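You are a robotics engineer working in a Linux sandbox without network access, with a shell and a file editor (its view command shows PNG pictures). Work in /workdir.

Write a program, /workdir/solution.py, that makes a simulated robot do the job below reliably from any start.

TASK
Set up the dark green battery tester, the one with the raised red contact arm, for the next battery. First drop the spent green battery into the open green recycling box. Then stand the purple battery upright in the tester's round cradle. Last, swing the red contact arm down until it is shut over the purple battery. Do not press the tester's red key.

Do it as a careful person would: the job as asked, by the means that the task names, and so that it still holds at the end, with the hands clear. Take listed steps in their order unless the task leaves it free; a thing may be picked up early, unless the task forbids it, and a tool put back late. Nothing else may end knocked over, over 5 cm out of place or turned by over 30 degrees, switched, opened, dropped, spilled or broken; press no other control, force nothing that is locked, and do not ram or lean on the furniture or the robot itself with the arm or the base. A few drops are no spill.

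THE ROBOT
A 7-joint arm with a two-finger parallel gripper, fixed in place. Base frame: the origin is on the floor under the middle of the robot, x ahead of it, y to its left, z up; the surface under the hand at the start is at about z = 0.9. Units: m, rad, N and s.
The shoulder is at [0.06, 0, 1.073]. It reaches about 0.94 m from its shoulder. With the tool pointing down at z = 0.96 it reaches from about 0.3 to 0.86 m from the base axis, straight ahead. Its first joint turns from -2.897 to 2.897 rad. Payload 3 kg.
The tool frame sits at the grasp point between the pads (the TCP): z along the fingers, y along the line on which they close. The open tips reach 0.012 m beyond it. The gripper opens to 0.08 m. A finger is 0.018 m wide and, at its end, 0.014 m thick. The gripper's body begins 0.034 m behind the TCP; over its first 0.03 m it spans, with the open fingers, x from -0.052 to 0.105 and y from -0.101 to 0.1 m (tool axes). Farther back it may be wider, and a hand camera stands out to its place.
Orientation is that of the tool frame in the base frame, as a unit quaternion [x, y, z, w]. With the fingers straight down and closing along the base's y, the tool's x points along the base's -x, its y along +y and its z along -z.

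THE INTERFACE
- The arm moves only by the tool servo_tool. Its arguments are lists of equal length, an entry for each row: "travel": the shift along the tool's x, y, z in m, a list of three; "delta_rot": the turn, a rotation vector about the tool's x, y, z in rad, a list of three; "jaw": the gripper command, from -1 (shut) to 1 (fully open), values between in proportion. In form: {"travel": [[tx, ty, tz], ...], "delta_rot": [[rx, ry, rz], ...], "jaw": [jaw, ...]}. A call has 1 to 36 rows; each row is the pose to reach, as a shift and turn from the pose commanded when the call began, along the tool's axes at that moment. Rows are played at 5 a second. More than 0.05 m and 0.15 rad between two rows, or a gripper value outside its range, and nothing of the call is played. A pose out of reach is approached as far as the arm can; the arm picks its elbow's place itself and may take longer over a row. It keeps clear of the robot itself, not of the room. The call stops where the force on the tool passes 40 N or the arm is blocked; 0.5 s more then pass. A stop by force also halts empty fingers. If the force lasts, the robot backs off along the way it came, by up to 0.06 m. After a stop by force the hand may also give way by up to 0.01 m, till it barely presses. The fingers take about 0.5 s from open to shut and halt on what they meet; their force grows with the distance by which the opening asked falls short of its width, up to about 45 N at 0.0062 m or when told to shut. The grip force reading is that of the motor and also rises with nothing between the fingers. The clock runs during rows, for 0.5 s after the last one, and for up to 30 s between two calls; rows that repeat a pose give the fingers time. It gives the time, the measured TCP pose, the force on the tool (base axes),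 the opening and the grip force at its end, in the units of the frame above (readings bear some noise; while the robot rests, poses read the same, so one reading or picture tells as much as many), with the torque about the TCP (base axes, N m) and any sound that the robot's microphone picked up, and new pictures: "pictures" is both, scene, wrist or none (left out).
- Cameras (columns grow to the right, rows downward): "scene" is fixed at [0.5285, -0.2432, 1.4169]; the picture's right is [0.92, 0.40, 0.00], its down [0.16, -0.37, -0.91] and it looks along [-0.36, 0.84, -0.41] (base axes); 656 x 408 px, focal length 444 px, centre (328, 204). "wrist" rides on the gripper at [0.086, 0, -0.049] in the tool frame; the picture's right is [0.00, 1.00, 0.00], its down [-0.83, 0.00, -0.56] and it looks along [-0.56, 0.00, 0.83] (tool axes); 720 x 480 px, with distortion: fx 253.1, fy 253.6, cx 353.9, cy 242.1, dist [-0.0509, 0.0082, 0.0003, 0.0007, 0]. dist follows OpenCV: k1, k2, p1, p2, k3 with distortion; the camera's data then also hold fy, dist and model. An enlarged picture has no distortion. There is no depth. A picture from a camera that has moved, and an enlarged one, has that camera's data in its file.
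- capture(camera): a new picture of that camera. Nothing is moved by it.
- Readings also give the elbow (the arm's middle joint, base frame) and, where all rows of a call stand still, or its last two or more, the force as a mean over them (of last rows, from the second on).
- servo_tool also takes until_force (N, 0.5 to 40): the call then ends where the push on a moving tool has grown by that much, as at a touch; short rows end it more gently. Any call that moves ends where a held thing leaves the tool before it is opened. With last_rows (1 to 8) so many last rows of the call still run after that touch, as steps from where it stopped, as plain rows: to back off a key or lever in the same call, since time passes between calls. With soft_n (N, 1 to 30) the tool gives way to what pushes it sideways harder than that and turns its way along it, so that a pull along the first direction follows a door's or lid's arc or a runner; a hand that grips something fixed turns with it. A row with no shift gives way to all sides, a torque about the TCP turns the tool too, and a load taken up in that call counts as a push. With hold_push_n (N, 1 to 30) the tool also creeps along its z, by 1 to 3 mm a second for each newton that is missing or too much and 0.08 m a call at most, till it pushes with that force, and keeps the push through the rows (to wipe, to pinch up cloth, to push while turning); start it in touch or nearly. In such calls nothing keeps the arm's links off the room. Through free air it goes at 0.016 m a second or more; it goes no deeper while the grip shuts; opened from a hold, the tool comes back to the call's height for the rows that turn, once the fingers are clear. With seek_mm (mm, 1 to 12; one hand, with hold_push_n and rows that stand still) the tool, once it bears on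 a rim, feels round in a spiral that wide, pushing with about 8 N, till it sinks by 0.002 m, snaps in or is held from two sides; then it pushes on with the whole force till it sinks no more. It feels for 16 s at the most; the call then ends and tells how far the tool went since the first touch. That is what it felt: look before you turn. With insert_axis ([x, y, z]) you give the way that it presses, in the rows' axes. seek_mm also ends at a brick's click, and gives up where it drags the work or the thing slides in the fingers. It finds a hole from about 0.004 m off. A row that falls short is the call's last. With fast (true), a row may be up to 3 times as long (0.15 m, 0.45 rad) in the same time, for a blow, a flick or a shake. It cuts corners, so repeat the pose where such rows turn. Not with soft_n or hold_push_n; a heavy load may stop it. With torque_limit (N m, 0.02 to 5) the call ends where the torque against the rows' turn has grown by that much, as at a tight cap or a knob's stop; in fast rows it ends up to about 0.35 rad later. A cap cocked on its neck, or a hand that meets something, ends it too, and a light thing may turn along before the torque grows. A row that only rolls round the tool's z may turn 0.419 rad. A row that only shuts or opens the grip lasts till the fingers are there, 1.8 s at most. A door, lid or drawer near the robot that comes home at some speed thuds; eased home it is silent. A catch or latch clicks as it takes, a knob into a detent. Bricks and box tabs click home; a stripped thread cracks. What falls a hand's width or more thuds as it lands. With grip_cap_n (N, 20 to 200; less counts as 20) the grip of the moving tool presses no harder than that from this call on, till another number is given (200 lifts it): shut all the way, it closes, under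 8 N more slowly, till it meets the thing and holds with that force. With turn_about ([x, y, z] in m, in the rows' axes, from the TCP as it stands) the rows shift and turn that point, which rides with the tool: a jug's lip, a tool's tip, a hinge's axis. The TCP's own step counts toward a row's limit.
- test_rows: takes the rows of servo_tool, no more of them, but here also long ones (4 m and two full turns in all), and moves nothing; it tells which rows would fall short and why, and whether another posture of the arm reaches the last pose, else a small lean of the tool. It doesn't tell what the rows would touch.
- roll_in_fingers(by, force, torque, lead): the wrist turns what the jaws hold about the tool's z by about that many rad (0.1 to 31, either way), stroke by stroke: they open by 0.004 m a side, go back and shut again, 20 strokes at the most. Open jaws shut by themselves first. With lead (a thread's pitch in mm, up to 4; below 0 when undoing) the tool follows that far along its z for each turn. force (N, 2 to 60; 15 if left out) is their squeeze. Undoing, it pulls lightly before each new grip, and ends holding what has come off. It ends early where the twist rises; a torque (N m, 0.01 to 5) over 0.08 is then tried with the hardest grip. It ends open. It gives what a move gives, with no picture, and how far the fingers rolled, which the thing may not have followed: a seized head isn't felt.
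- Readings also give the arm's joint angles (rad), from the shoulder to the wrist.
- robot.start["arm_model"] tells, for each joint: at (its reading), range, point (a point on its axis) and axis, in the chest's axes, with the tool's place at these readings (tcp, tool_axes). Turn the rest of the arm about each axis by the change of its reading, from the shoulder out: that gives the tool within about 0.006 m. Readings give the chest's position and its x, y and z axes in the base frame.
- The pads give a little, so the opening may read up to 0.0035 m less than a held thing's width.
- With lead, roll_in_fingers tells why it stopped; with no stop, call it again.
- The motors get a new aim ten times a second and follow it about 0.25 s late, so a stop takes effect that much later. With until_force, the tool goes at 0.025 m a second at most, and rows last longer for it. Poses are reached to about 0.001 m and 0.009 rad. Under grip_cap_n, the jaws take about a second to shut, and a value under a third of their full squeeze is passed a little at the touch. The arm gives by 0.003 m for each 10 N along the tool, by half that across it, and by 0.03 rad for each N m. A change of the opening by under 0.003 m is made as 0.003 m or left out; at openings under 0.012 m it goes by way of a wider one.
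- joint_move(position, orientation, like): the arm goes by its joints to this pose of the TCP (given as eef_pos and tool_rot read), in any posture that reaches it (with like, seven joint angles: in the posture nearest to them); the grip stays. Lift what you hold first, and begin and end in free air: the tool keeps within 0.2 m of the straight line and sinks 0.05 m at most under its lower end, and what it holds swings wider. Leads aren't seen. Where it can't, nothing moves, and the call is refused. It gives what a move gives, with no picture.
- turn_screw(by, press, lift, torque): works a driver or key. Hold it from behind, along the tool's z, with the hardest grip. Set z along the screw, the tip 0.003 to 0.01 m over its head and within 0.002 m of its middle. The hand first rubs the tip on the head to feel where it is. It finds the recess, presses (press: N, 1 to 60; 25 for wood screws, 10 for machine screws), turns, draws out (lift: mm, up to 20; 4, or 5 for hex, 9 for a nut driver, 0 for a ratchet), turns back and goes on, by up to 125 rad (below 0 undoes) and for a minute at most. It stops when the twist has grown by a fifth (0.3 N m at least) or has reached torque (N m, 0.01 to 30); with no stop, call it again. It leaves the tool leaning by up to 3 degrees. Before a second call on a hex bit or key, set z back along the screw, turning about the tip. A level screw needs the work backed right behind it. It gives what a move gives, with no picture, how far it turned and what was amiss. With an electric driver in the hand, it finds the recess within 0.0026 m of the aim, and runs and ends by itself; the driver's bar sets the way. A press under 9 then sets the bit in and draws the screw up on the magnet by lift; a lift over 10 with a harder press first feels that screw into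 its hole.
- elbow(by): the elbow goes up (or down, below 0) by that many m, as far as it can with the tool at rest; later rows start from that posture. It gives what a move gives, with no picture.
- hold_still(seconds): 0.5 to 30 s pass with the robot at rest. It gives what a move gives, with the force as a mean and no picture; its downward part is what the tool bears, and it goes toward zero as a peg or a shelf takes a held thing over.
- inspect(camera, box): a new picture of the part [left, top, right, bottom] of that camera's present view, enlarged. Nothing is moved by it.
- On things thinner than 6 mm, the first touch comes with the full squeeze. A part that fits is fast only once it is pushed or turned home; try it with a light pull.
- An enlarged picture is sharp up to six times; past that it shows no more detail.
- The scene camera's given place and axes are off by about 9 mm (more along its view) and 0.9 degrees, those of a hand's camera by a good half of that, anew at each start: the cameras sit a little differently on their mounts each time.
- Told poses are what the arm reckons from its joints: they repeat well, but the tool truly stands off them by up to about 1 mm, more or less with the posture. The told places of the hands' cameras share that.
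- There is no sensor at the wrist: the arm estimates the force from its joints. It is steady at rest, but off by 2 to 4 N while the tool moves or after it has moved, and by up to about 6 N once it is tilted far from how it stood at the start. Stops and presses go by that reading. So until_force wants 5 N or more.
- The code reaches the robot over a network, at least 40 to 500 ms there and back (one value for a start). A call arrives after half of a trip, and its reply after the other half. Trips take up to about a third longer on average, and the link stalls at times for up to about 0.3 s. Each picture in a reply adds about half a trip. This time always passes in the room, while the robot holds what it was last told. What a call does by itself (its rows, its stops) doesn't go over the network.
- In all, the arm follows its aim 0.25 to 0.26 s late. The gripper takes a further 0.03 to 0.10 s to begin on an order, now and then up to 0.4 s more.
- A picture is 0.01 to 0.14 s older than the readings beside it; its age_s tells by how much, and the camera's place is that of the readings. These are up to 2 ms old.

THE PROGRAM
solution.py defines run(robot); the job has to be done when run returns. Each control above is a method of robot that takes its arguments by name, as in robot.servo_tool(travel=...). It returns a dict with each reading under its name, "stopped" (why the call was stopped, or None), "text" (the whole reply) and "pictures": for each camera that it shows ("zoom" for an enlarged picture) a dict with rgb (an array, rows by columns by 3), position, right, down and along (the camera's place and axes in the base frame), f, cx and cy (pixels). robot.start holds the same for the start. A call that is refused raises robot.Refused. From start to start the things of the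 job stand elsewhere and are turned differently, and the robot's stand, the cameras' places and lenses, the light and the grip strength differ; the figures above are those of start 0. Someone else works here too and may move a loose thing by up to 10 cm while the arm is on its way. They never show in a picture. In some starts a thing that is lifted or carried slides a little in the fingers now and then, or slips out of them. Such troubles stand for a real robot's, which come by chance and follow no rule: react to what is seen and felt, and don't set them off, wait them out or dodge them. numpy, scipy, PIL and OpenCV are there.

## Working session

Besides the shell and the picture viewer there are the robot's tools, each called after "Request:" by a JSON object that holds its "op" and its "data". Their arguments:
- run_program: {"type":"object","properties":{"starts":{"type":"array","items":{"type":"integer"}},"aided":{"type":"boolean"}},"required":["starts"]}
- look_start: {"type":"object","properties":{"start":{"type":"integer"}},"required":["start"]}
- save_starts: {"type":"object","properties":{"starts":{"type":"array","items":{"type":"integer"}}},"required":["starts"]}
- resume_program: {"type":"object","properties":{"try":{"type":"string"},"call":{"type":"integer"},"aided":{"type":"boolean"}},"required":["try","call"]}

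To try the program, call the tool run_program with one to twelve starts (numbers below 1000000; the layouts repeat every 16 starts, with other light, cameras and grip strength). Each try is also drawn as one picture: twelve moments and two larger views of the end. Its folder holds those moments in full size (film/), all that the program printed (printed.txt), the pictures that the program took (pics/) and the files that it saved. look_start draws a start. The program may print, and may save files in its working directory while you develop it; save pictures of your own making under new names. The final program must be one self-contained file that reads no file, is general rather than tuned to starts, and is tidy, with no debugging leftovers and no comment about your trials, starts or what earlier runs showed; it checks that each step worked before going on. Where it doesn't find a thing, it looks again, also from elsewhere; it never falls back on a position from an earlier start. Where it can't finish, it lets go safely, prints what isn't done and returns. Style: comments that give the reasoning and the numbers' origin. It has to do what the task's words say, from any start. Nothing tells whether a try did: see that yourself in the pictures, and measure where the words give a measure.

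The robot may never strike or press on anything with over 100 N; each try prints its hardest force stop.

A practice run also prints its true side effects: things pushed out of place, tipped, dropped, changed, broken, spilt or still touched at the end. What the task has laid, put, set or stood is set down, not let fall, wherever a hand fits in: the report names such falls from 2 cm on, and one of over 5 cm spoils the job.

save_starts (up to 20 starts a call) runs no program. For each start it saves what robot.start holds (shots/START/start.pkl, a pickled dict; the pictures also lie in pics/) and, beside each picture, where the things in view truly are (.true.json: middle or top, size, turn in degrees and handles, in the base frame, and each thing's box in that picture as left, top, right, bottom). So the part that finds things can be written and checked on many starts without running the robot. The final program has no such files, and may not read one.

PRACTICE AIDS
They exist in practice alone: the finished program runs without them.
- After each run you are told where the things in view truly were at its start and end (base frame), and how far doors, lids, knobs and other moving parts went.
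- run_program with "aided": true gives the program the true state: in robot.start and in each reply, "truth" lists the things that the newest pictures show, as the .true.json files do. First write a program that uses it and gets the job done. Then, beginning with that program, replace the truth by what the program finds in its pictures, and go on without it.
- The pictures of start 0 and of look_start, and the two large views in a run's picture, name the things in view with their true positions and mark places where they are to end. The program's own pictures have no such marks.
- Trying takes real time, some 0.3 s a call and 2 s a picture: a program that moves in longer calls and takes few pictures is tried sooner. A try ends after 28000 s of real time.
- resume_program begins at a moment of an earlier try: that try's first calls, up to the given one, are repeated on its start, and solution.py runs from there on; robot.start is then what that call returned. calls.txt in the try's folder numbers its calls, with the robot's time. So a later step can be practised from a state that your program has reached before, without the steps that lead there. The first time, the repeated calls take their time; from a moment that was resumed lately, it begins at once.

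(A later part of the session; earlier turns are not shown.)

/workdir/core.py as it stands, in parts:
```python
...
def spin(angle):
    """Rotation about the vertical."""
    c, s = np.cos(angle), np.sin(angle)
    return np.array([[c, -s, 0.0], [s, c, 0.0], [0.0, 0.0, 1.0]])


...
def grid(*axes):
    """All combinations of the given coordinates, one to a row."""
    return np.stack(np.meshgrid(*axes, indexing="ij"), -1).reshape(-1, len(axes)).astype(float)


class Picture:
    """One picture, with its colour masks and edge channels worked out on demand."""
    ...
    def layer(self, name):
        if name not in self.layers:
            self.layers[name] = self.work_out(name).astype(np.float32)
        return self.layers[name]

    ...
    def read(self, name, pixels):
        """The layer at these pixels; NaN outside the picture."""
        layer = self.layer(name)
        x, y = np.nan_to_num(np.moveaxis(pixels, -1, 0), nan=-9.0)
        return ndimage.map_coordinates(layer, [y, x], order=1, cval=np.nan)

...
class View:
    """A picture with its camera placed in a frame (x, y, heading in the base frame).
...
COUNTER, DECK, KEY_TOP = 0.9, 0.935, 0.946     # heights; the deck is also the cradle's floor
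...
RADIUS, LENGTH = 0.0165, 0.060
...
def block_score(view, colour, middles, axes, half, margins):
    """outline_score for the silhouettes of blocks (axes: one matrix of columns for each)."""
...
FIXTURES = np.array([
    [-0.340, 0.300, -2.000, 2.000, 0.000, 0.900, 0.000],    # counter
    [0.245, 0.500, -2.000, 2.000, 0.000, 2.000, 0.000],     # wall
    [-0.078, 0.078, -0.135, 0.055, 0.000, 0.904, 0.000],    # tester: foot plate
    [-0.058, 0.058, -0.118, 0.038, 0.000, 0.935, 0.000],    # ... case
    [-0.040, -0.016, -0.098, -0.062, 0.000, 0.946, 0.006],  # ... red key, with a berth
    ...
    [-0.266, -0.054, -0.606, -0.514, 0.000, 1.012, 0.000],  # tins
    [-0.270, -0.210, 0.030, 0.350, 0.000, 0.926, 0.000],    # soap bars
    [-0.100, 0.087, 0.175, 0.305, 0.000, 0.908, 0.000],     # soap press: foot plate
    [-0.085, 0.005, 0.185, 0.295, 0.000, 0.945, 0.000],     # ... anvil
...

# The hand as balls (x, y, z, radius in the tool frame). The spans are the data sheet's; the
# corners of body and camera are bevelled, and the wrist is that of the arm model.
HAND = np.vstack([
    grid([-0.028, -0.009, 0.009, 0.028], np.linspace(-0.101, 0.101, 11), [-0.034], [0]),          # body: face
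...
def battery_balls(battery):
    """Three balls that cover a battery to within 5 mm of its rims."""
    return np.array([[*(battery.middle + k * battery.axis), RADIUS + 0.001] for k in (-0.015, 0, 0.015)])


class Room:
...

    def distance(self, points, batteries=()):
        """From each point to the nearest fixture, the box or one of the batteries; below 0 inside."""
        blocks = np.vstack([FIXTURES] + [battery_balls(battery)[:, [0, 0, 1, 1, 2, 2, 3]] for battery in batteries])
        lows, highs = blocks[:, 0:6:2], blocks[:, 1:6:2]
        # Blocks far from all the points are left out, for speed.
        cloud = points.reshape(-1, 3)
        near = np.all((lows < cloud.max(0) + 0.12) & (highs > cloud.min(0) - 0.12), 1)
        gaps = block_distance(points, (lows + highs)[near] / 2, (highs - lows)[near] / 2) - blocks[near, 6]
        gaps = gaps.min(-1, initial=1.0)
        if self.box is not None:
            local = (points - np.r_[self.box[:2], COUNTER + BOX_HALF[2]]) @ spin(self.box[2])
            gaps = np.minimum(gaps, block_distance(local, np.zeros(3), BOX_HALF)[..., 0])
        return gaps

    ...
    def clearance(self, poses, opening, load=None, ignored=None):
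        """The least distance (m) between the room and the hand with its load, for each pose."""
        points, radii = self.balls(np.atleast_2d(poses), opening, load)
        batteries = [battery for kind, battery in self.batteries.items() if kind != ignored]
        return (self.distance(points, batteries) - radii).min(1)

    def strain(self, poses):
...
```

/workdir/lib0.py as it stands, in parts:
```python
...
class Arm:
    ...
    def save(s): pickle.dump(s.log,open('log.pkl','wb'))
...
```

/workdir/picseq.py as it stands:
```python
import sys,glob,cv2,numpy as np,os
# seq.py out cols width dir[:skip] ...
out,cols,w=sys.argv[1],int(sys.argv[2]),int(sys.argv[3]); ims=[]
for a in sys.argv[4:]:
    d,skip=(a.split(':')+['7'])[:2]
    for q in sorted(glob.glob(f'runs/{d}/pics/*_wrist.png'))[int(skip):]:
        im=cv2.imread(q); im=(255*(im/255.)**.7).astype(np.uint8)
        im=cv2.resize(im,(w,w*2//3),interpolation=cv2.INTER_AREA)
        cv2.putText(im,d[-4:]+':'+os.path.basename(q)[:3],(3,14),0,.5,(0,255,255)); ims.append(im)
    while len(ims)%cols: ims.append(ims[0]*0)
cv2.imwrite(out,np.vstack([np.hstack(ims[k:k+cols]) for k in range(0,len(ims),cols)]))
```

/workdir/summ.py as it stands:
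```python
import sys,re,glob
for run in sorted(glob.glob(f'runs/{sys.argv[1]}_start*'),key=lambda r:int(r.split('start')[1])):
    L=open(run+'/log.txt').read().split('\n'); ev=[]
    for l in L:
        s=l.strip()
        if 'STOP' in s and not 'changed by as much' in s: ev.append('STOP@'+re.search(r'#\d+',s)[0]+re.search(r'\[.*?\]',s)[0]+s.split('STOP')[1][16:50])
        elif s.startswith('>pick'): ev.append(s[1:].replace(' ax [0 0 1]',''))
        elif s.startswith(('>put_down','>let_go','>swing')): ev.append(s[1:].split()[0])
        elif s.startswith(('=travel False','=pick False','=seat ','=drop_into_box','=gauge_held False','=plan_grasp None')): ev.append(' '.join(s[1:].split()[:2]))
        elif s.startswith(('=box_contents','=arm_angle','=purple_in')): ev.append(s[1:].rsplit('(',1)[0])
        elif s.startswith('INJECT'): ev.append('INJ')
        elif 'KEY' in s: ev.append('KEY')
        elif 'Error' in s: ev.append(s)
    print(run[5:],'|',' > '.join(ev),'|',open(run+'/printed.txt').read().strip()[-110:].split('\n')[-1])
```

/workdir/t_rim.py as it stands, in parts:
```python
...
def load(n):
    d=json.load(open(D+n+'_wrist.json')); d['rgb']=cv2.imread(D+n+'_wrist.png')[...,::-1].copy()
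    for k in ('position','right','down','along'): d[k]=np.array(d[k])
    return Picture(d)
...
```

```bash
cd /workdir && python3 picseq.py v/a.png 7 260 071_start7014:8; python3 picseq.py v/b.png 7 260 071_start7023:8 071_start7013:8; awk '{printf "%s:%s:%s ", $1,$2,substr($4,1,3)}' runs/071_start7014/calls.txt; cat devtail.py; cat s2.sh
```

```text
1:0.9:ser 2:1.8:tes 3:3.8:ser 4:3.9:cap 5:4.7:tes 6:5.5:ser 7:5.5:cap 8:6.9:tes 9:8.9:ser 10:9.0:cap 11:10.5:tes 12:13.7:ser 13:13.8:cap 14:15.2:tes 15:17.4:ser 16:17.5:cap 17:19.2:tes 18:20.4:ser 19:20.5:cap 20:20.7:cap 21:21.8:tes 22:22.8:ser 23:22.8:tes 24:23.6:ser 25:23.7:cap 26:26.8:ser 27:28.3:ser 28:29.9:ser 29:30.1:tes 30:33.4:tes 31:37.6:ser 32:37.7:cap 33:38.2:cap 34:41.0:ser 35:42.0:ser 36:42.9:ser 37:43.2:tes 38:44.4:tes 39:45.4:ser 40:45.5:cap 41:46.1:tes 42:46.9:ser 43:48.7:tes 44:52.7:ser 45:52.8:cap 46:55.8:ser 47:57.4:ser 48:58.5:ser 49:58.6:tes 50:60.2:tes 51:62.9:ser 52:63.0:cap 53:63.4:tes 54:64.6:tes 55:66.4:ser 56:67.4:ser 57:68.6:ser 58:70.0:ser 59:70.1:cap 60:71.1:tes 61:72.3:ser 62:72.3:cap 63:73.2:tes 64:75.7:ser 65:75.7:cap 66:76.4:tes 67:77.2:ser 68:78.5:tes 69:81.0:ser 70:81.1:cap 71:84.1:ser 72:85.6:ser 73:86.8:ser 74:87.0:tes 75:88.7:tes 76:89.7:ser 77:90.7:ser 78:91.9:ser 79:93.3:ser 80:93.4:cap 81:94.0:tes 82:94.8:ser 83:96.0:tes 84:97.2:ser 85:97.3:cap 86:100.3:ser 87:101.8:ser 88:103.0:ser 89:103.2:tes 90:104.9:tes 91:110.1:ser 92:112.0:ser 93:113.0:ser 94:114.4:ser 95:114.5:cap 96:115.9:tes 97:117.1:ser 98:117.2:cap 99:118.1:tes 100:118.9:ser 101:120.8:tes 102:127.6:ser 103:127.7:cap 104:130.8:ser 105:131.8:ser 106:133.0:ser 107:133.1:tes 108:134.5:tes 109:137.3:ser 110:138.4:ser 111:139.3:ser 112:140.8:ser 113:140.8:cap 114:141.8:tes 115:142.9:ser 116:143.1:cap 117:144.0:tes 118:146.2:ser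 119:146.3:cap 120:147.6:tes 121:154.0:ser 122:154.1:cap 123:155.5:tes 124:161.2:ser 125:161.2:cap 126:162.2:tes 127:163.0:ser 128:164.4:tes 129:168.0:ser 130:168.1:cap 131:168.8:tes 132:169.6:ser 133:171.2:tes 134:174.4:ser 135:174.5:cap 136:175.0:cap 137:176.6:tes 138:177.8:ser 139:177.9:cap 140:179.2:tes 141:180.0:ser 142:181.4:tes 143:184.8:ser 144:184.9:cap 145:185.8:tes 146:186.6:ser 147:188.1:tes 148:191.5:ser 149:191.6:cap 150:191.9:cap 151:193.4:tes 152:197.3:ser 153:197.4:cap 154:198.6:tes 155:205.0:ser 156:205.1:cap 157:206.6:tes 158:212.2:ser 159:212.3:cap 160:212.9:tes 161:214.5:tes 162:220.9:ser 163:221.0:cap 164:221.7:tes 165:223.5:tes 166:231.3:ser 167:233.0:ser 168:233.1:cap 169:233.7:tes 170:235.2:tes 171:238.8:ser 172:238.9:cap 173:244.7:cap 174:245.2:tes 175:247.0:tes 176:253.0:ser 177:253.1:cap 178:253.9:tes 179:255.9:tes 180:263.7:ser 181:265.3:ser 182:265.4:cap 183:266.1:tes 184:267.6:tes 185:271.2:ser 186:271.3:cap 187:277.1:cap 188:277.6:tes 189:279.3:tes 190:285.3:ser 191:285.4:cap 192:286.1:tes 193:288.2:tes 194:296.0:ser 195:297.6:ser 196:297.7:cap 197:298.4:tes 198:299.9:tes 199:303.5:ser 200:303.6:cap 201:309.5:cap 202:310.1:tes 203:311.8:tes 204:317.8:ser 205:317.9:cap 206:318.5:tes 207:320.4:tes 208:328.2:ser 209:329.9:ser 210:330.0:cap 211:330.7:tes 212:332.3:tes 213:335.9:ser 214:336.0:cap 215:342.4:cap 216:343.0:tes 217:344.8:tes 218:350.8:ser 219:350.9:cap 220:351.6:tes 221:353.6:tes 222:361.4:ser 223:363.1:ser 224:363.2:cap 225:363.9:tes 226:365.4:tes 227:369.0:ser 228:369.1:cap 229:374.9:cap 230:375.4:tes 231:377.0:tes 232:383.0:ser 233:383.1:cap 234:383.9:tes 235:386.1:tes 236:394.0:ser 237:395.6:ser 238:395.7:cap 239:396.4:tes 240:397.9:tes 241:401.5:ser 242:401.6:cap 243:408.9:tes 244:411.3:ser 

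# ================= development recorder (not part of the final program)
import pickle as _pk, time as _time, traceback as _tb, sys as _sys
_L = []; _P = []; _J = [None]; _DEPTH = [0]
def _f(x):
    if isinstance(x, Battery): return 'B(%s ax %s)' % (_f(x.middle), _f(np.round(x.axis, 3)))
    if isinstance(x, np.ndarray): return '[' + ' '.join('%.4g' % round(float(v), 4) for v in x.ravel()[:10]) + ']'
    if isinstance(x, (float, np.floating)): return '%.4g' % round(float(x), 4)
    if isinstance(x, (tuple, list)): return '(' + ', '.join(_f(v) for v in x[:6]) + ')'
    if isinstance(x, (View, Picture, Job, Hand, dict)) or callable(x): return '.'
    return str(x)
def _log(*a): _L.append('  ' * _DEPTH[0] + ' '.join(x if isinstance(x, str) else _f(x) for x in a))
def _truth(T):
    h = _J[0].hand
    out = []
    for t in T or []:
        if t['name'] in ('battery', 'battery recycling box'): out.append('%s%s t%s' % (t['name'][-3:], _f(h.to_bench(np.array(t['centre']))), t.get('tilt')))
        if t['name'] == 'battery tester contact arm': out.append('arm %s' % t['now'])
        if t['name'] == 'battery test key' and abs(t['now']) > 0.0003: out.append('KEY %s' % t['now'])
        if t['name'] == 'battery cradle': out.append('cr%s' % _f(h.to_bench(np.array(t['top']))[:2]))
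    return '; '.join(out)
class _Proxy:
    def __init__(s, r): s._r = r; s.start = r.start; s.Refused = r.Refused; s.n = 0
    def resumed(s):
        s.start = dict(s.start); s.start['pictures'] = {c: s._r.capture(camera=c)['pictures'][c] for c in ('scene', 'wrist')}; return s
    def __getattr__(s, name):
        def call(**kw):
            s.n += 1
            r = getattr(s._r, name)(**kw)
            h = _J[0].hand
            if name == 'test_rows':
                if 'would fall short' in r['text']: _log('#%d' % s.n, 'test', r['text'][18:120])
            elif name in ('capture', 'inspect'):
                pic = list(r['pictures'].values())[0]
                _P.append(dict(pic=pic, pose=h.pose, frame=h.frame.copy(), mount=h.mount.copy(), truth=r.get('truth'), n=s.n, cam=kw['camera'],
                               held=_J[0].held and (_J[0].held.middle, _J[0].held.axis), box=_J[0].room.box, tag='#%d' % s.n))
                _log('#%d' % s.n, 'PIC', str(len(_P) - 1), kw['camera'], _truth(r.get('truth')))
            else:
                old = h.state; h.state = r; p = h.pose; h.state = old
                heard = [l[:160] for l in r['text'].split('\n') if l.split(':')[0] not in ('clock','eef_pos','tool_rot','wrist_force','ft_torque','width','grip_force','joint angles','elbow','chest position','chest axes','mean force') and not l.startswith(('joints allow','stopped','truth'))]
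                _log('#%d' % s.n, name[:5], 'r%d' % len(kw.get('jaw', [])), 't', r['clock'], p, 'F', np.round(spin(-h.frame[2]) @ r['wrist_force'], 1), 'w', r['width'], 'g', r['grip_force'], 'q', np.round(r['joint angles'], 1), 
                     ('STOP ' + r['stopped'][:70]) if r['stopped'] else '', ' '.join(heard))
            r.pop('truth', None)
            return r
        return call
def _wrap(owner, name, nest):
    fn = owner[name] if isinstance(owner, dict) else getattr(owner, name)
    def w(*a, **k):
        if nest: _log('>' + name, *[x for x in a if _f(x) != '.']); _DEPTH[0] += 1
        t = _time.process_time()
        try: r = fn(*a, **k)
        finally: _DEPTH[0] -= nest
        if not nest or r is not None: _log('=' + name, r, '(%.1fs)' % (_time.process_time() - t))
        return r
    if isinstance(owner, dict): owner[name] = w
    else: setattr(owner, name, w)
for _n in ('fit_freely', 'spot_tester', 'spot_box', 'spot_battery', 'arm_angle', 'refine_purple', 'calibrate', 'box_contents', 'seated_score', 'purple_in_cradle'):
    if _n in globals(): _wrap(globals(), _n, 0)
for _n, _v in list(vars(Job).items()):
    if callable(_v) and _n not in ('__init__', 'look', 'over', 'upright_at', 'best_pose', 'holding', 'rests'): _wrap(Job, _n, 1)
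_init = Job.__init__
def _init2(s, r): _J[0] = s; _init(s, r)
Job.__init__ = _init2
_run = run
def run(robot):
    try: _run(_Proxy(robot) if len(robot.start.get('pictures') or ()) == 2 else _Proxy(robot).resumed())
    except Exception: _log(_tb.format_exc()); print(_tb.format_exc()[-600:])
    finally:
        open('log.txt', 'w').write('\n'.join(_L) + '\n'); _pk.dump(_P, open('log.pkl', 'wb'))
python3 summ.py $1 | sed 's/pick green B(\[0 0 0.965\])/G/g; s/drop_into_box True/drop/; s/box_contents/bc/g; s/ > let_go | Done./ DONE/; s/: the held thing left the tool; t/ LEFT/g; s/: it sank and bears again, or is/ SEEK/g; s/ > travel False > seat False > let_go//g; s/ > travel False > drop_into_box False > let_go//g; s/pick purple B/P/g; s/pick green B/G/g; s/ > swing > arm_angle ([^)]*)//; s/plan_grasp None > pick False > let_go/NOGRASP/g' | cut -c1-${2:-520}
```

View /workdir/v/a.png

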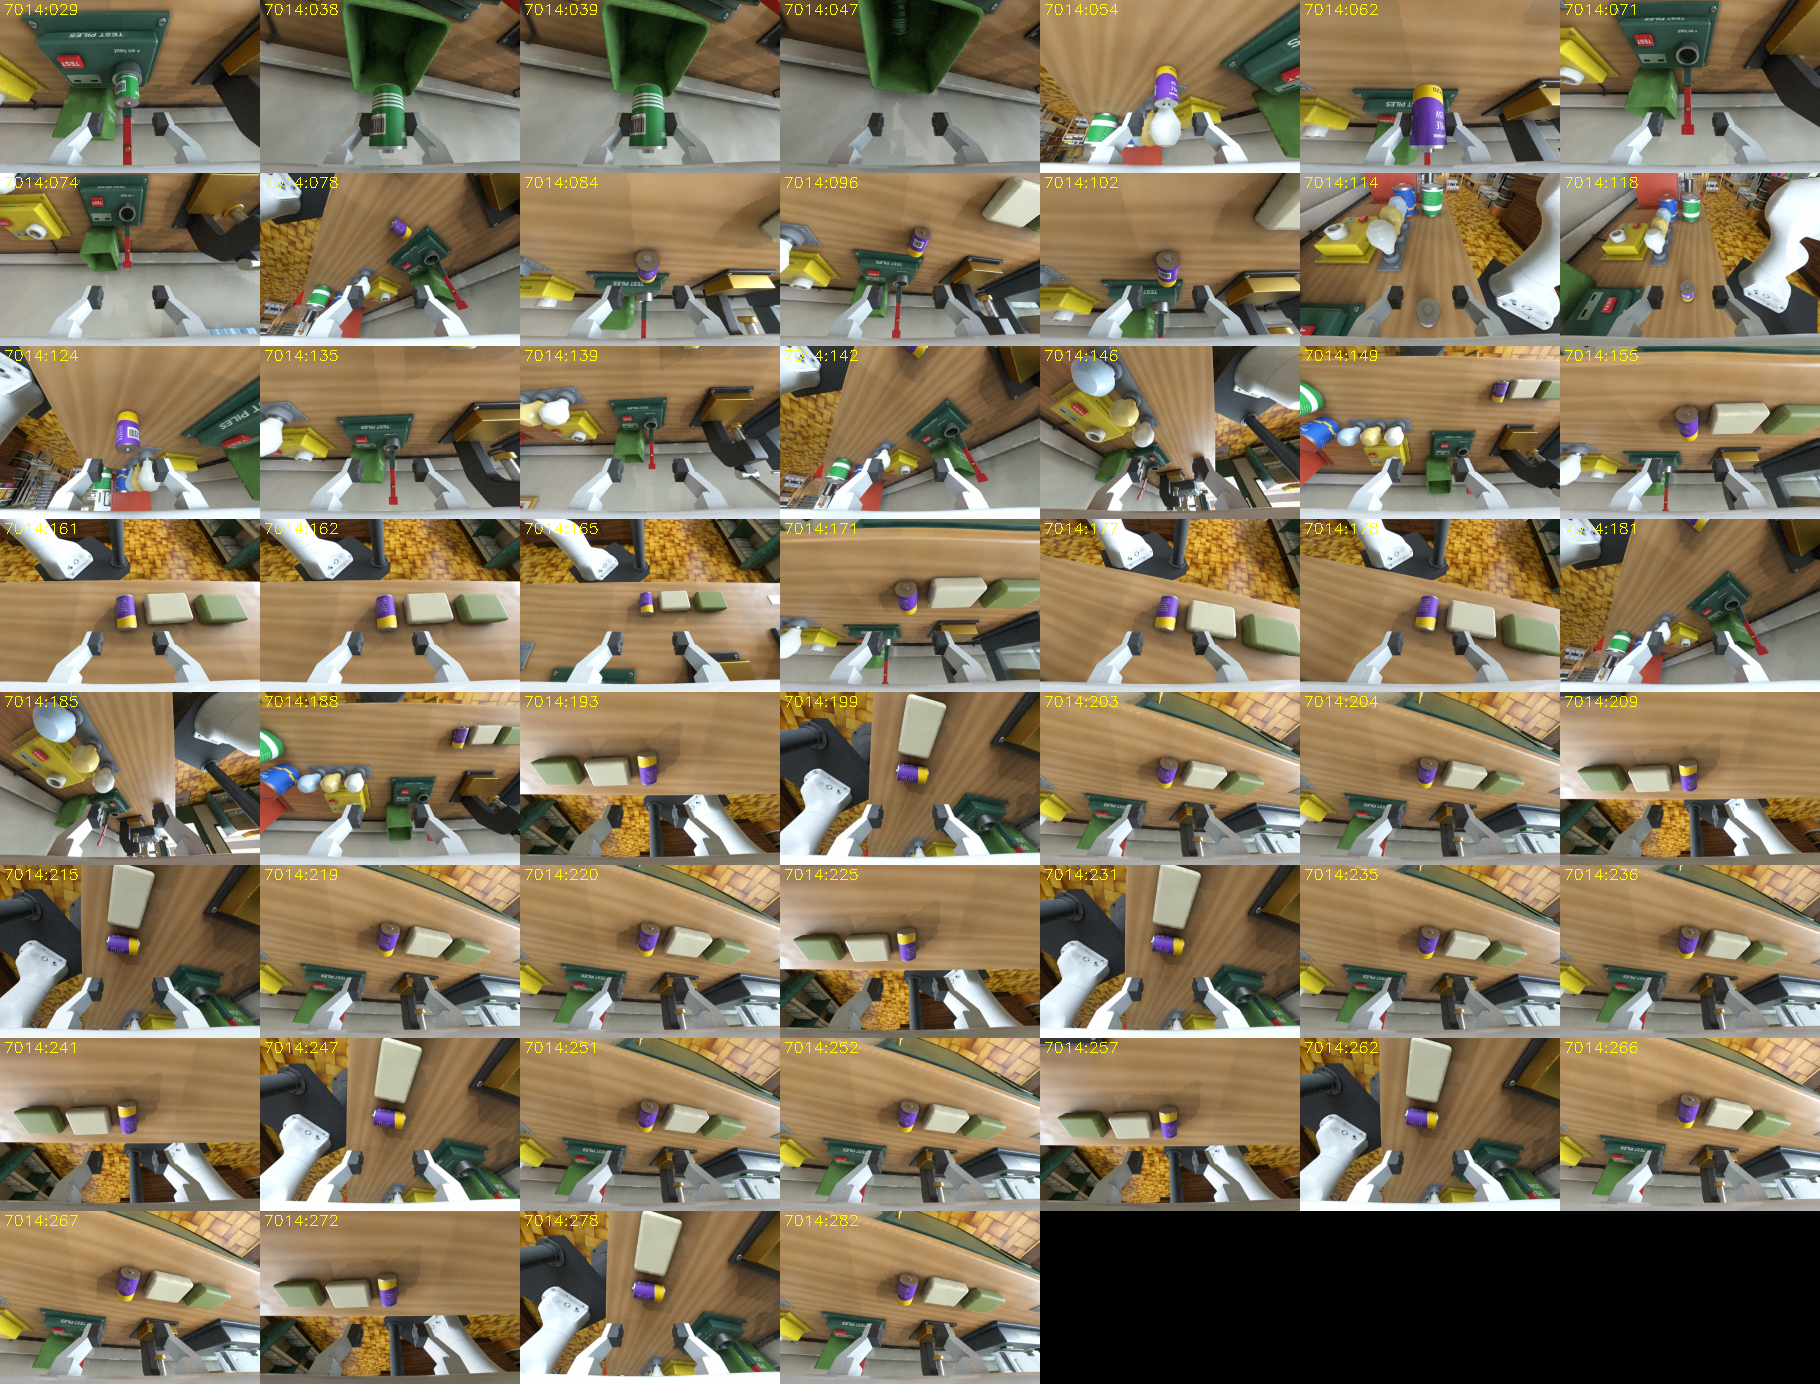

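View /workdir/runs/071_start7014/film.png

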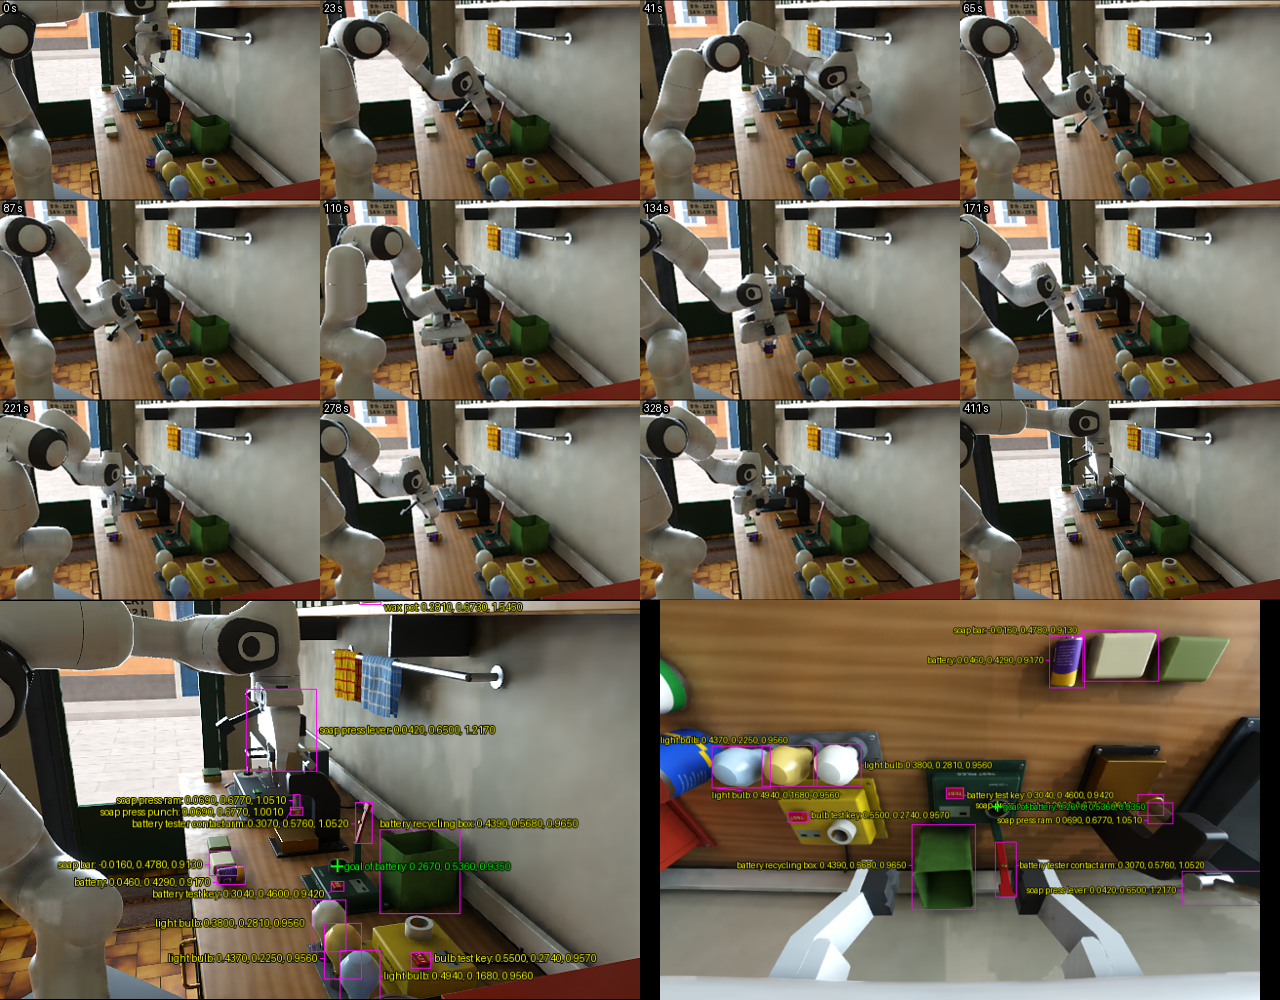

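```bash
cd /workdir && python3 - <<'E'
import glob,json,numpy as np,pickle
from core import *
seen={}
for f in sorted(glob.glob('shots/*/pics/*.true.json')+glob.glob('shots/*/*.true.json')):
    T=json.load(open(f)); T=T if isinstance(T,list) else T.get('things',T)
    n=int(f.split('/')[1])
    seen.setdefault(n%16,{})
    for t in T:
        if t['name']=='battery cradle': seen[n%16]['cr']=t
        if t['name']=='soap bar': seen[n%16][tuple(np.round(t['centre'],2))]=t
for k,d in sorted(seen.items()):
    cr=d.pop('cr',None)
    if cr is None: continue
    h=np.radians(cr.get('yaw',cr.get('turn',0))+90)
    print(k,[ (np.round(spin(-h)@(np.array(t['centre'])-cr['top']),3)[:2].tolist(), t.get('size'), t.get('colour')) for t in d.values()])
print(t, cr)
E
ls runs | wc -l; ls runs/*/log.pkl | wc -l; du -sh runs; cat t_sight.py
```

```text
0 [([-0.24, 0.156], [0.08, 0.055, 0.026], None), ([-0.24, 0.267], [0.08, 0.055, 0.026], None)]
1 [([-0.24, 0.075], [0.08, 0.055, 0.026], None), ([-0.24, 0.185], [0.08, 0.055, 0.026], None)]
2 [([-0.24, 0.112], [0.08, 0.055, 0.026], None), ([-0.24, 0.223], [0.08, 0.055, 0.026], None)]
3 [([-0.24, 0.115], [0.08, 0.055, 0.026], None), ([-0.24, 0.224], [0.08, 0.055, 0.026], None), ([-0.24, 0.225], [0.08, 0.055, 0.026], None)]
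4 [([-0.24, 0.177], [0.08, 0.055, 0.026], None), ([-0.24, 0.067], [0.08, 0.055, 0.026], None)]
5 [([-0.24, 0.132], [0.08, 0.055, 0.026], None), ([-0.24, 0.242], [0.08, 0.055, 0.026], None)]
6 [([-0.24, 0.155], [0.08, 0.055, 0.026], None), ([-0.24, 0.265], [0.08, 0.055, 0.026], None)]
7 [([-0.24, 0.233], [0.08, 0.055, 0.026], None), ([-0.24, 0.122], [0.08, 0.055, 0.026], None)]
8 [([-0.24, 0.225], [0.08, 0.055, 0.026], None), ([-0.24, 0.334], [0.08, 0.055, 0.026], None)]
9 [([-0.24, 0.167], [0.08, 0.055, 0.026], None), ([-0.24, 0.057], [0.08, 0.055, 0.026], None)]
10 [([-0.24, 0.083], [0.08, 0.055, 0.026], None), ([-0.24, 0.193], [0.08, 0.055, 0.026], None)]
11 [([-0.241, 0.111], [0.08, 0.055, 0.026], None), ([-0.24, 0.221], [0.08, 0.055, 0.026], None)]
12 [([-0.24, 0.158], [0.08, 0.055, 0.026], None), ([-0.24, 0.269], [0.08, 0.055, 0.026], None)]
13 [([-0.24, 0.16], [0.08, 0.055, 0.026], None), ([-0.24, 0.269], [0.08, 0.055, 0.026], None)]
14 [([-0.24, 0.23], [0.08, 0.055, 0.026], None), ([-0.24, 0.12], [0.08, 0.055, 0.026], None)]
15 [([-0.24, 0.149], [0.08, 0.055, 0.026], None), ([-0.24, 0.259], [0.08, 0.055, 0.026], None)]
{'name': 'soap bar', 'centre': [0.052, 0.482, 0.913], 'size': [0.08, 0.055, 0.026], 'yaw': -45.0, 'tilt': 0, 'foot_top_z': [0.9, 0.926], 'box': [454, -11, 481, 3]} {'name': 'battery cradle', 'top': [0.267, 0.536, 0.935], 'size': [0.037, 0.037], 'yaw': -45.0}
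215
171
7.2G	runs
import pickle,glob,sys,numpy as np
import core,core_old
from multiprocessing import Pool
def one(f):
    out=[]
    for k,e in enumerate(pickle.load(open(f,'rb'))):
        if k<5 or e['cam']!='wrist' or e['held']: continue
        for kind in ('green','purple'):
            res=[]
            for m in (core_old,core):
                j=m.Job.__new__(m.Job); j.room=m.Room(None); j.room.box=e['box']
                b=j.sight(kind,m.View(m.Picture(e['pic']),e['frame'],e['mount']))
                res.append(None if b is None else 'SEATED' if b is m.SEATED else np.round(b.middle,3).tolist())
            out.append(res[0]==res[1])
            if res[0]!=res[1]:
                fr=e['frame']; T=[np.round(core.spin(-fr[2])@(np.array(t['centre'])-[*fr[:2],0]),3).tolist() for t in e['truth'] or [] if t['name']=='battery']
                print(f[5:-8],k,kind,res,T,flush=True)
    return out
if __name__=='__main__':
    R=sum(Pool(2).map(one,sorted(glob.glob('runs/049*/log.pkl')+glob.glob('runs/050*/log.pkl')+glob.glob('runs/030*/log.pkl')),1),[]); print(sum(R),len(R))
```

View /workdir/v/b.png

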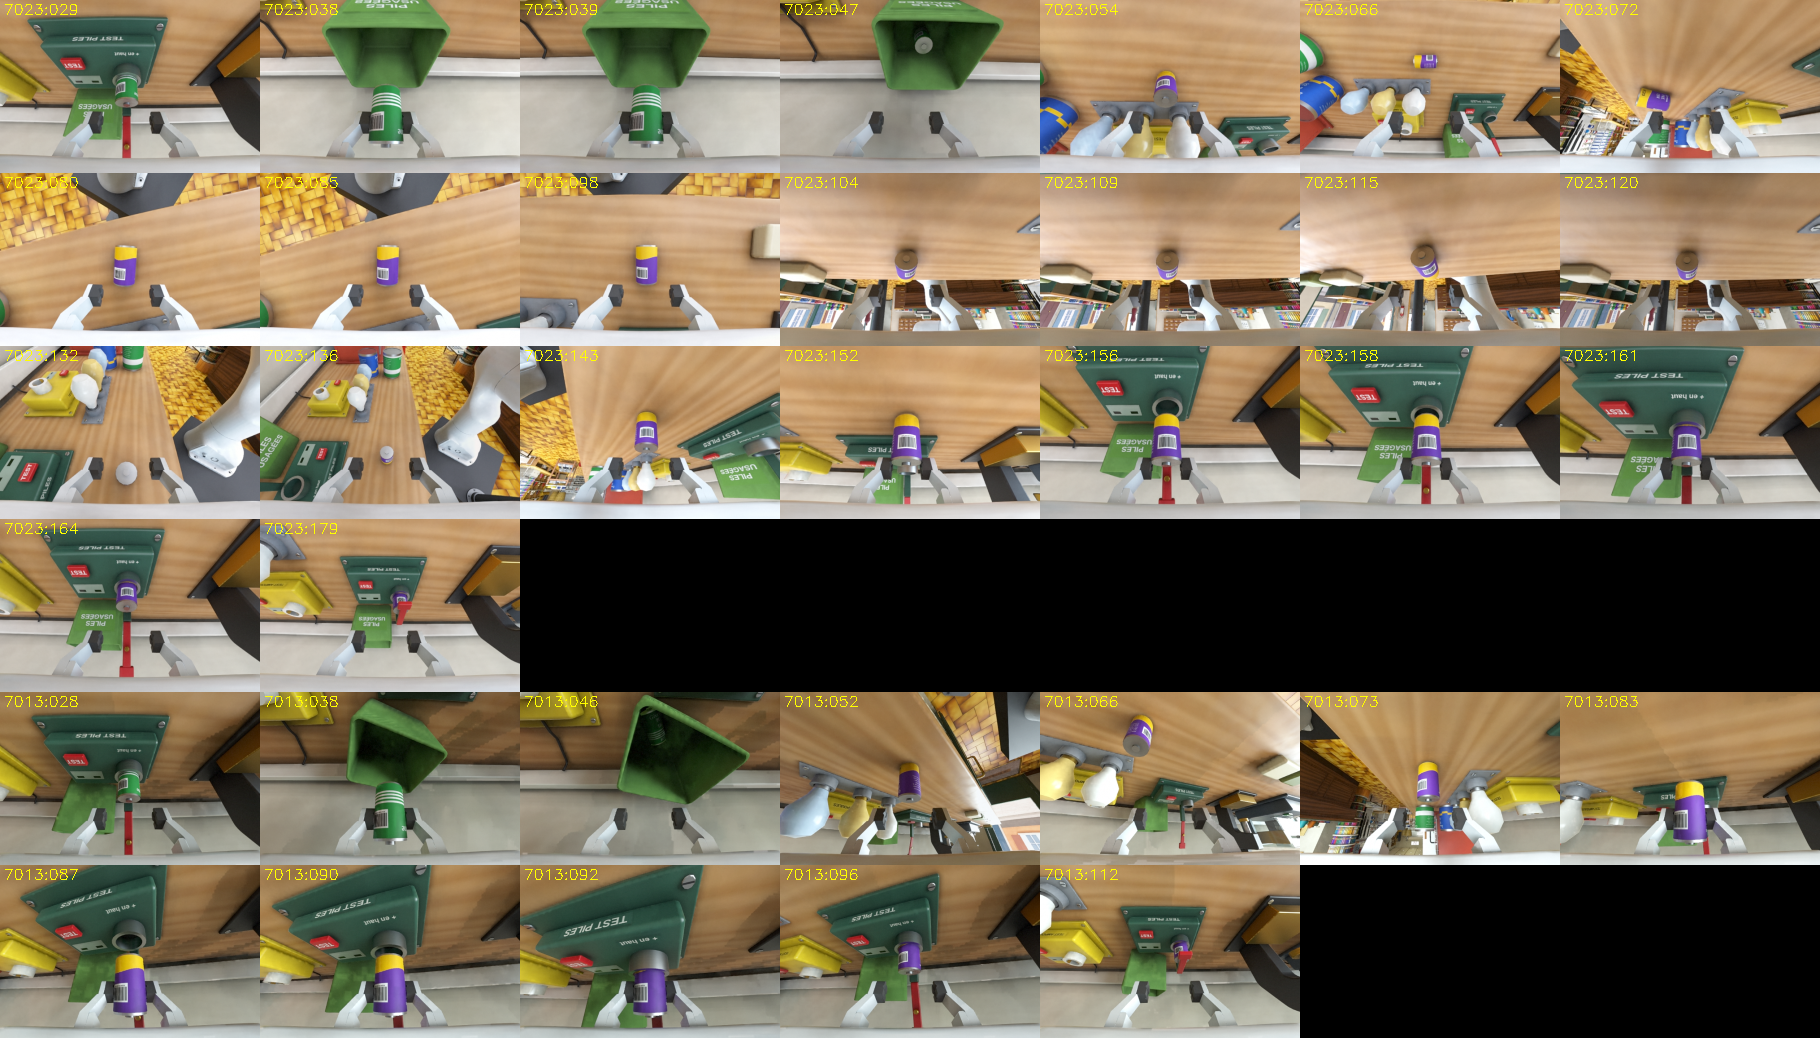

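```bash
cd /workdir && cat > t_soap.py <<'E'
import pickle,glob,sys,re,numpy as np
from core import *
from multiprocessing import Pool
TRUE=[.156,.075,.112,.115,.067,.132,.155,.122,.225,.057,.083,.111,.158,.160,.120,.149]
HALF=np.array([0.0275,0.040,0.013])
vs=np.arange(0.0,0.3,0.003)
def sc(view,col,vs,m=(0.004,0.008)):
    mid=grid([-0.24],vs,[COUNTER+HALF[2]])
    return block_score(view,col,mid,np.tile(np.eye(3),(len(mid),1,1)),HALF,m)
def one(f):
    out=[]; n=int(re.search(r'start(\d+)',f).group(1))
    for k,e in enumerate(pickle.load(open(f,'rb'))):
        if e['cam']!='wrist' or not e['frame'].any() or k>40: continue
        p=Picture(e['pic']); view=View(p,e['frame'],e['mount'])
        p.layers['nw']=1-p.layer('wood')
        a=sc(view,'grey',vs); b=sc(view,'nw',vs); c=(b+sc(view,'nw',vs+.11))/2
        out.append([n,k,e['mount'].any()]+[x for s in (a,b,c) for x in (vs[s.argmax()]-TRUE[n%16],s.max())])
    return out
if __name__=='__main__':
    fs=[f for f in sorted(glob.glob('runs/*/log.pkl')) if re.search(r'runs/0[3-6]\d_start\d+/',f)]
    print(len(fs))
    R=np.array(sum(Pool(2).map(one,fs),[]),float); np.save('soap.npy',R)
    for name,c in (('grey',3),('nw',5),('nw2',7)):
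        for th in (.4,.5,.6,.7,.8):
            s=R[R[:,c+1]>th]; bad=np.abs(s[:,c])>.012
            print(name,th,len(s),'bad',bad.sum(),'starts',len(set(s[:,0])),'of',len(set(R[:,0])),'p95',np.percentile(np.abs(s[:,c]),95).round(4) if len(s) else '')
E
time python3 t_soap.py
```

```text
89
grey 0.4 388 bad 57 starts 53 of 56 p95 0.019
grey 0.5 301 bad 36 starts 51 of 56 p95 0.018
grey 0.6 216 bad 15 starts 49 of 56 p95 0.012
grey 0.7 154 bad 11 starts 39 of 56 p95 0.0124
grey 0.8 93 bad 0 starts 23 of 56 p95 0.01
nw 0.4 360 bad 129 starts 54 of 56 p95 0.1131
nw 0.5 282 bad 101 starts 51 of 56 p95 0.112
nw 0.6 205 bad 82 starts 47 of 56 p95 0.1136
nw 0.7 136 bad 68 starts 39 of 56 p95 0.114
nw 0.8 98 bad 55 starts 28 of 56 p95 0.114
nw2 0.4 264 bad 23 starts 51 of 56 p95 0.014
nw2 0.5 178 bad 13 starts 40 of 56 p95 0.012
nw2 0.6 119 bad 6 starts 34 of 56 p95 0.0111
nw2 0.7 87 bad 3 starts 22 of 56 p95 0.01
nw2 0.8 68 bad 1 starts 16 of 56 p95 0.0076
real	0m28.592s
user	0m43.338s
sys	0m2.707s
```

```bash
cd /workdir && python3 - <<'E'
import numpy as np
R=np.load('soap.npy')
s=R[(R[:,4]>.5)&(np.abs(R[:,3])>.012)]
print(np.round(s[:,[0,1,2,3,4]],3).tolist())
s=R[(R[:,4]>.5)&(R[:,2]>0)]
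print(len(s),np.percentile(s[:,3],[0,2,10,50,90,98,100]).round(3))
for k in range(8):
    s=R[R[:,1]==k]; print(k,len(s),(s[:,4]>.5).sum(),(s[:,4]>.6).sum())
E
```

```text
[[3022.0, 17.0, 1.0, 0.012, 0.539], [3024.0, 19.0, 1.0, -0.135, 0.517], [3025.0, 1.0, 0.0, -0.015, 0.501], [3025.0, 2.0, 1.0, 0.012, 0.549], [3026.0, 31.0, 1.0, -0.094, 0.523], [3028.0, 1.0, 0.0, 0.014, 0.562], [3028.0, 16.0, 1.0, 0.02, 0.687], [3028.0, 33.0, 1.0, 0.026, 0.554], [3028.0, 35.0, 1.0, 0.014, 0.595], [3031.0, 11.0, 1.0, 0.016, 0.713], [3031.0, 24.0, 1.0, 0.016, 0.714], [3035.0, 25.0, 1.0, -0.099, 0.505], [3.0, 2.0, 1.0, 0.017, 0.508], [42.0, 2.0, 1.0, 0.019, 0.511], [6.0, 0.0, 0.0, 0.013, 0.73], [8.0, 0.0, 0.0, 0.018, 0.782], [4000.0, 16.0, 1.0, 0.018, 0.508], [4001.0, 1.0, 0.0, 0.012, 0.616], [4021.0, 0.0, 0.0, 0.012, 0.66], [4021.0, 2.0, 1.0, 0.012, 0.507], [3032.0, 24.0, 1.0, 0.027, 0.543], [3032.0, 36.0, 1.0, 0.012, 0.771], [3032.0, 7.0, 1.0, 0.015, 0.742], [3032.0, 8.0, 1.0, 0.012, 0.735], [6001.0, 29.0, 1.0, -0.063, 0.519], [6002.0, 28.0, 1.0, -0.094, 0.528], [6005.0, 0.0, 0.0, 0.012, 0.779], [6005.0, 1.0, 0.0, 0.012, 0.696], [6005.0, 2.0, 1.0, 0.018, 0.553], [6005.0, 9.0, 1.0, 0.015, 0.776], [6005.0, 10.0, 1.0, 0.015, 0.753], [6007.0, 2.0, 1.0, 0.019, 0.526], [6007.0, 2.0, 1.0, 0.019, 0.538], [6006.0, 31.0, 1.0, -0.071, 0.511], [6014.0, 39.0, 1.0, -0.054, 0.514], [6015.0, 1.0, 0.0, 0.013, 0.756]]
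223 [-0.135 -0.067 -0.001  0.003  0.011  0.019  0.027]
0 71 38 34
1 71 40 32
2 71 21 5
3 71 0 0
4 71 0 0
5 71 0 0
6 71 0 0
7 71 9 9
```

```bash
cd /workdir && cp core.py core_old.py && python3 - <<'E'
p='src/50_room.py'
s=open(p).read()
def rep(a,b):
    global s
    assert s.count(a)==1,a
    s=s.replace(a,b)
rep('''    [-0.270, -0.210, 0.030, 0.350, 0.000, 0.926, 0.000],    # soap bars
''','')
rep('''])

# The hand as balls''','''])
# Two soap bars lie loose, one after the other, somewhere in this strip along the counter's front.
SOAP_STRIP = np.array([-0.270, -0.210, 0.015, 0.375, 0.000, 0.926, 0.000])

# The hand as balls''')
rep('''    def distance(self, points, batteries=()):
        """From each point to the nearest fixture, the box or one of the batteries; below 0 inside."""
        blocks = np.vstack([FIXTURES] + [battery_balls(battery)[:, [0, 0, 1, 1, 2, 2, 3]] for battery in batteries])
''','''    def loose_blocks(self, ignored):
        """Keep-out blocks for the soap bars and for the batteries, less the ignored one."""
        soap, blocks = SOAP_STRIP.copy(), []
        for kind, battery in self.batteries.items():
            balls = battery_balls(battery)
            if kind != ignored:
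                blocks.append(balls[:, [0, 0, 1, 1, 2, 2, 3]])
            # A battery that reaches well into the strip, from the tester's side, has the bars beyond it.
            if balls[:, 0].min() < soap[1] + RADIUS / 2 and balls[:, 0].max() > soap[0] - RADIUS / 2:
                soap[2] = np.clip(balls[:, 1].max() + RADIUS, *soap[2:4])
        return [soap, *blocks]

    def distance(self, points, loose=()):
        """From each point to the nearest fixture, the box or one of the loose blocks; below 0 inside."""
        blocks = np.vstack([FIXTURES, *loose])
''')
rep('''        batteries = [battery for kind, battery in self.batteries.items() if kind != ignored]
        return (self.distance(points, batteries) - radii).min(1)
''','''        return (self.distance(points, self.loose_blocks(ignored)) - radii).min(1)
''')
open(p,'w').write(s)
E
./build.sh dev; cat t_map.py
```

```text
import sys,cv2
from t_route import *
from multiprocessing import Pool
def extra(b):
    m=b.middle+LYING_GRASP*UP
    o=grid(HEADINGS,[0,.25,-.25,.5,-.5,.75,-.75,-1.,1.])
    yield [np.r_[m,t,l] for t,l in o],None,.08
    o=grid(HEADINGS,[0,.25,-.25,.5,-.5,.75,-.75,-1.,1.,-1.2])
    yield [np.r_[m+.008*UP,t,l] for t,l in o],None,.074
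def one(a):
    u,v,hd=a
    lev=DECK if over_deck((u,v)) else COUNTER
    b=Battery([u,v,lev+RADIUS],[np.cos(hd),np.sin(hd),0])
    if (r.distance(battery_balls(b)[:,:3])).min()<.012: return -1
    for k,(P,_,op) in enumerate([*grasps('green',b),*extra(b)]):
        P=np.array(P); B=np.array([backed(p,.055) for p in P])
        g=np.minimum(r.clearance(P,op),r.clearance(B,op)); s=np.maximum(r.strain(P),r.strain(B))
        if np.any((g>.001)&(s<.14)): return k
    return 9
ims=[]
for s,box in ((4,[.145,-.165,1.57]),(0,[.146,.005,1.6]),(1,[.15,-.08,1.57])):
    h,r=mk(s); r.box=np.array(box)
    A=grid(np.arange(-.16,.21,.025),np.arange(-.26,.19,.025),np.radians([0,45,90,135]))
    R=Pool(2).map(one,A); print(np.bincount(np.array(R)+1))
    im=np.full((560,560,3),255,np.uint8); px=lambda u,v:(int(280-1100*(v+.04)),int(290-1200*u))
    for f in FIXTURES[2:]:
        if f[4]<1.1: cv2.rectangle(im,px(f[0],f[2]),px(f[1],f[3]),(150,150,150))
    cv2.polylines(im,[np.array([px(*p[:2]) for p in placed(np.array([[-1,-1,0],[1,-1,0],[1,1,0],[-1,1,0]])*BOX_HALF,r.box)[0]])],True,(0,150,0))
    for (u,v,hd),k in zip(A,R):
        if k>=0: d=.01*np.array([np.cos(hd),np.sin(hd)]); cv2.line(im,px(*((u,v)-d)),px(*((u,v)+d)),{0:(0,170,0),1:(255,120,0),2:(0,200,230),3:(255,0,255),4:(0,0,0),9:(0,0,255)}[k],2)
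    ims.append(im)
cv2.imwrite('v/a.png',np.hstack(ims))
```

```bash
cd /workdir && grep -n -E "pick|plan_grasp|LEFT|left the" runs/069_start6015/log.txt | tail -24 | cut -c1-150; grep -n -B12 -m1 "plan_grasp (None" runs/069_start6015/log.txt | cut -c1-170
```

```text
318:        =plan_grasp (None, None) (0.4s)
319:        >plan_grasp green B([-0.2062 0.093 0.9152] ax [-0.729 -0.684 0.012])
320:        =plan_grasp (None, None) (0.4s)
321:        >plan_grasp green B([-0.2062 0.093 0.9152] ax [-0.729 -0.684 0.012])
322:        =plan_grasp (None, None) (0.4s)
324:  =pick False (8.8s)
333:  >pick green B([-0.2071 0.0928 0.9165] ax [-0.721 -0.693 0])
351:      >plan_grasp green B([-0.2056 0.0931 0.915] ax [-0.704 -0.711 -0.005])
352:      =plan_grasp (None, None) (0.4s)
354:        >plan_grasp green B([-0.2056 0.0931 0.915] ax [-0.704 -0.711 -0.005])
355:        =plan_grasp (None, None) (0.4s)
356:        >plan_grasp green B([-0.2056 0.0931 0.915] ax [-0.704 -0.711 -0.005])
357:        =plan_grasp (None, None) (0.5s)
358:        >plan_grasp green B([-0.2056 0.0931 0.915] ax [-0.704 -0.711 -0.005])
359:        =plan_grasp (None, None) (0.4s)
360:        >plan_grasp green B([-0.2056 0.0931 0.915] ax [-0.704 -0.711 -0.005])
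361:        =plan_grasp (None, None) (0.4s)
362:        >plan_grasp green B([-0.2056 0.0931 0.915] ax [-0.704 -0.711 -0.005])
363:        =plan_grasp (None, None) (0.4s)
364:        >plan_grasp green B([-0.2056 0.0931 0.915] ax [-0.704 -0.711 -0.005])
365:        =plan_grasp (None, None) (0.4s)
366:        >plan_grasp green B([-0.2056 0.0931 0.915] ax [-0.704 -0.711 -0.005])
367:        =plan_grasp (None, None) (0.5s)
369:  =pick False (9.0s)
116-      >plan_grasp green B([-0.1973 0.0756 0.9165] ax [-0.03 -1 0])
117-      =plan_grasp ([-0.1973 0.0756 0.9195 -0.03 0], 0.08) (0.5s)
118-      #46 servo r1 t 60.1 [-0.1991 -0.3304 1.12 1.2 0.2045] F [0.4 -0.3 1] w 0.0797 g 0 q [1.2 -0.9 -0.6 2.6 -0.3 1.3 -1.2]  
119-      >travel [-0.1973 0.0756 0.9745 -0.03 0]
120-        #48 servo r27 t 68 [-0.1977 0.0762 0.9739 -0.0308 -0.0022] F [1.1 -0.4 0.8] w 0.0797 g 0 q [1.7 -0.2 -0.2 2.5 -0 0.8 0.8]  
121-      =travel True (1.3s)
122-      >sight green
123-        #49 PIC 12 wrist ery[-0.2053 0.0929 0.917] t90; box[0.1547 -0.0823 0.965] t0; ery[-0.1896 -0.289 0.93] t0; cr[0.0002 -0.0004]; arm 105.0
124-        =spot_battery (B([-0.2062 0.093 0.9165] ax [-0.707 -0.707 0]), 0.7586) (0.1s)
125-        =seated_score 0 (0.0s)
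126-      =sight B([-0.2062 0.093 0.9165] ax [-0.707 -0.707 0]) (0.1s)
127-      >plan_grasp green B([-0.2062 0.093 0.9165] ax [-0.707 -0.707 0])
128:      =plan_grasp (None, None) (0.5s)
```

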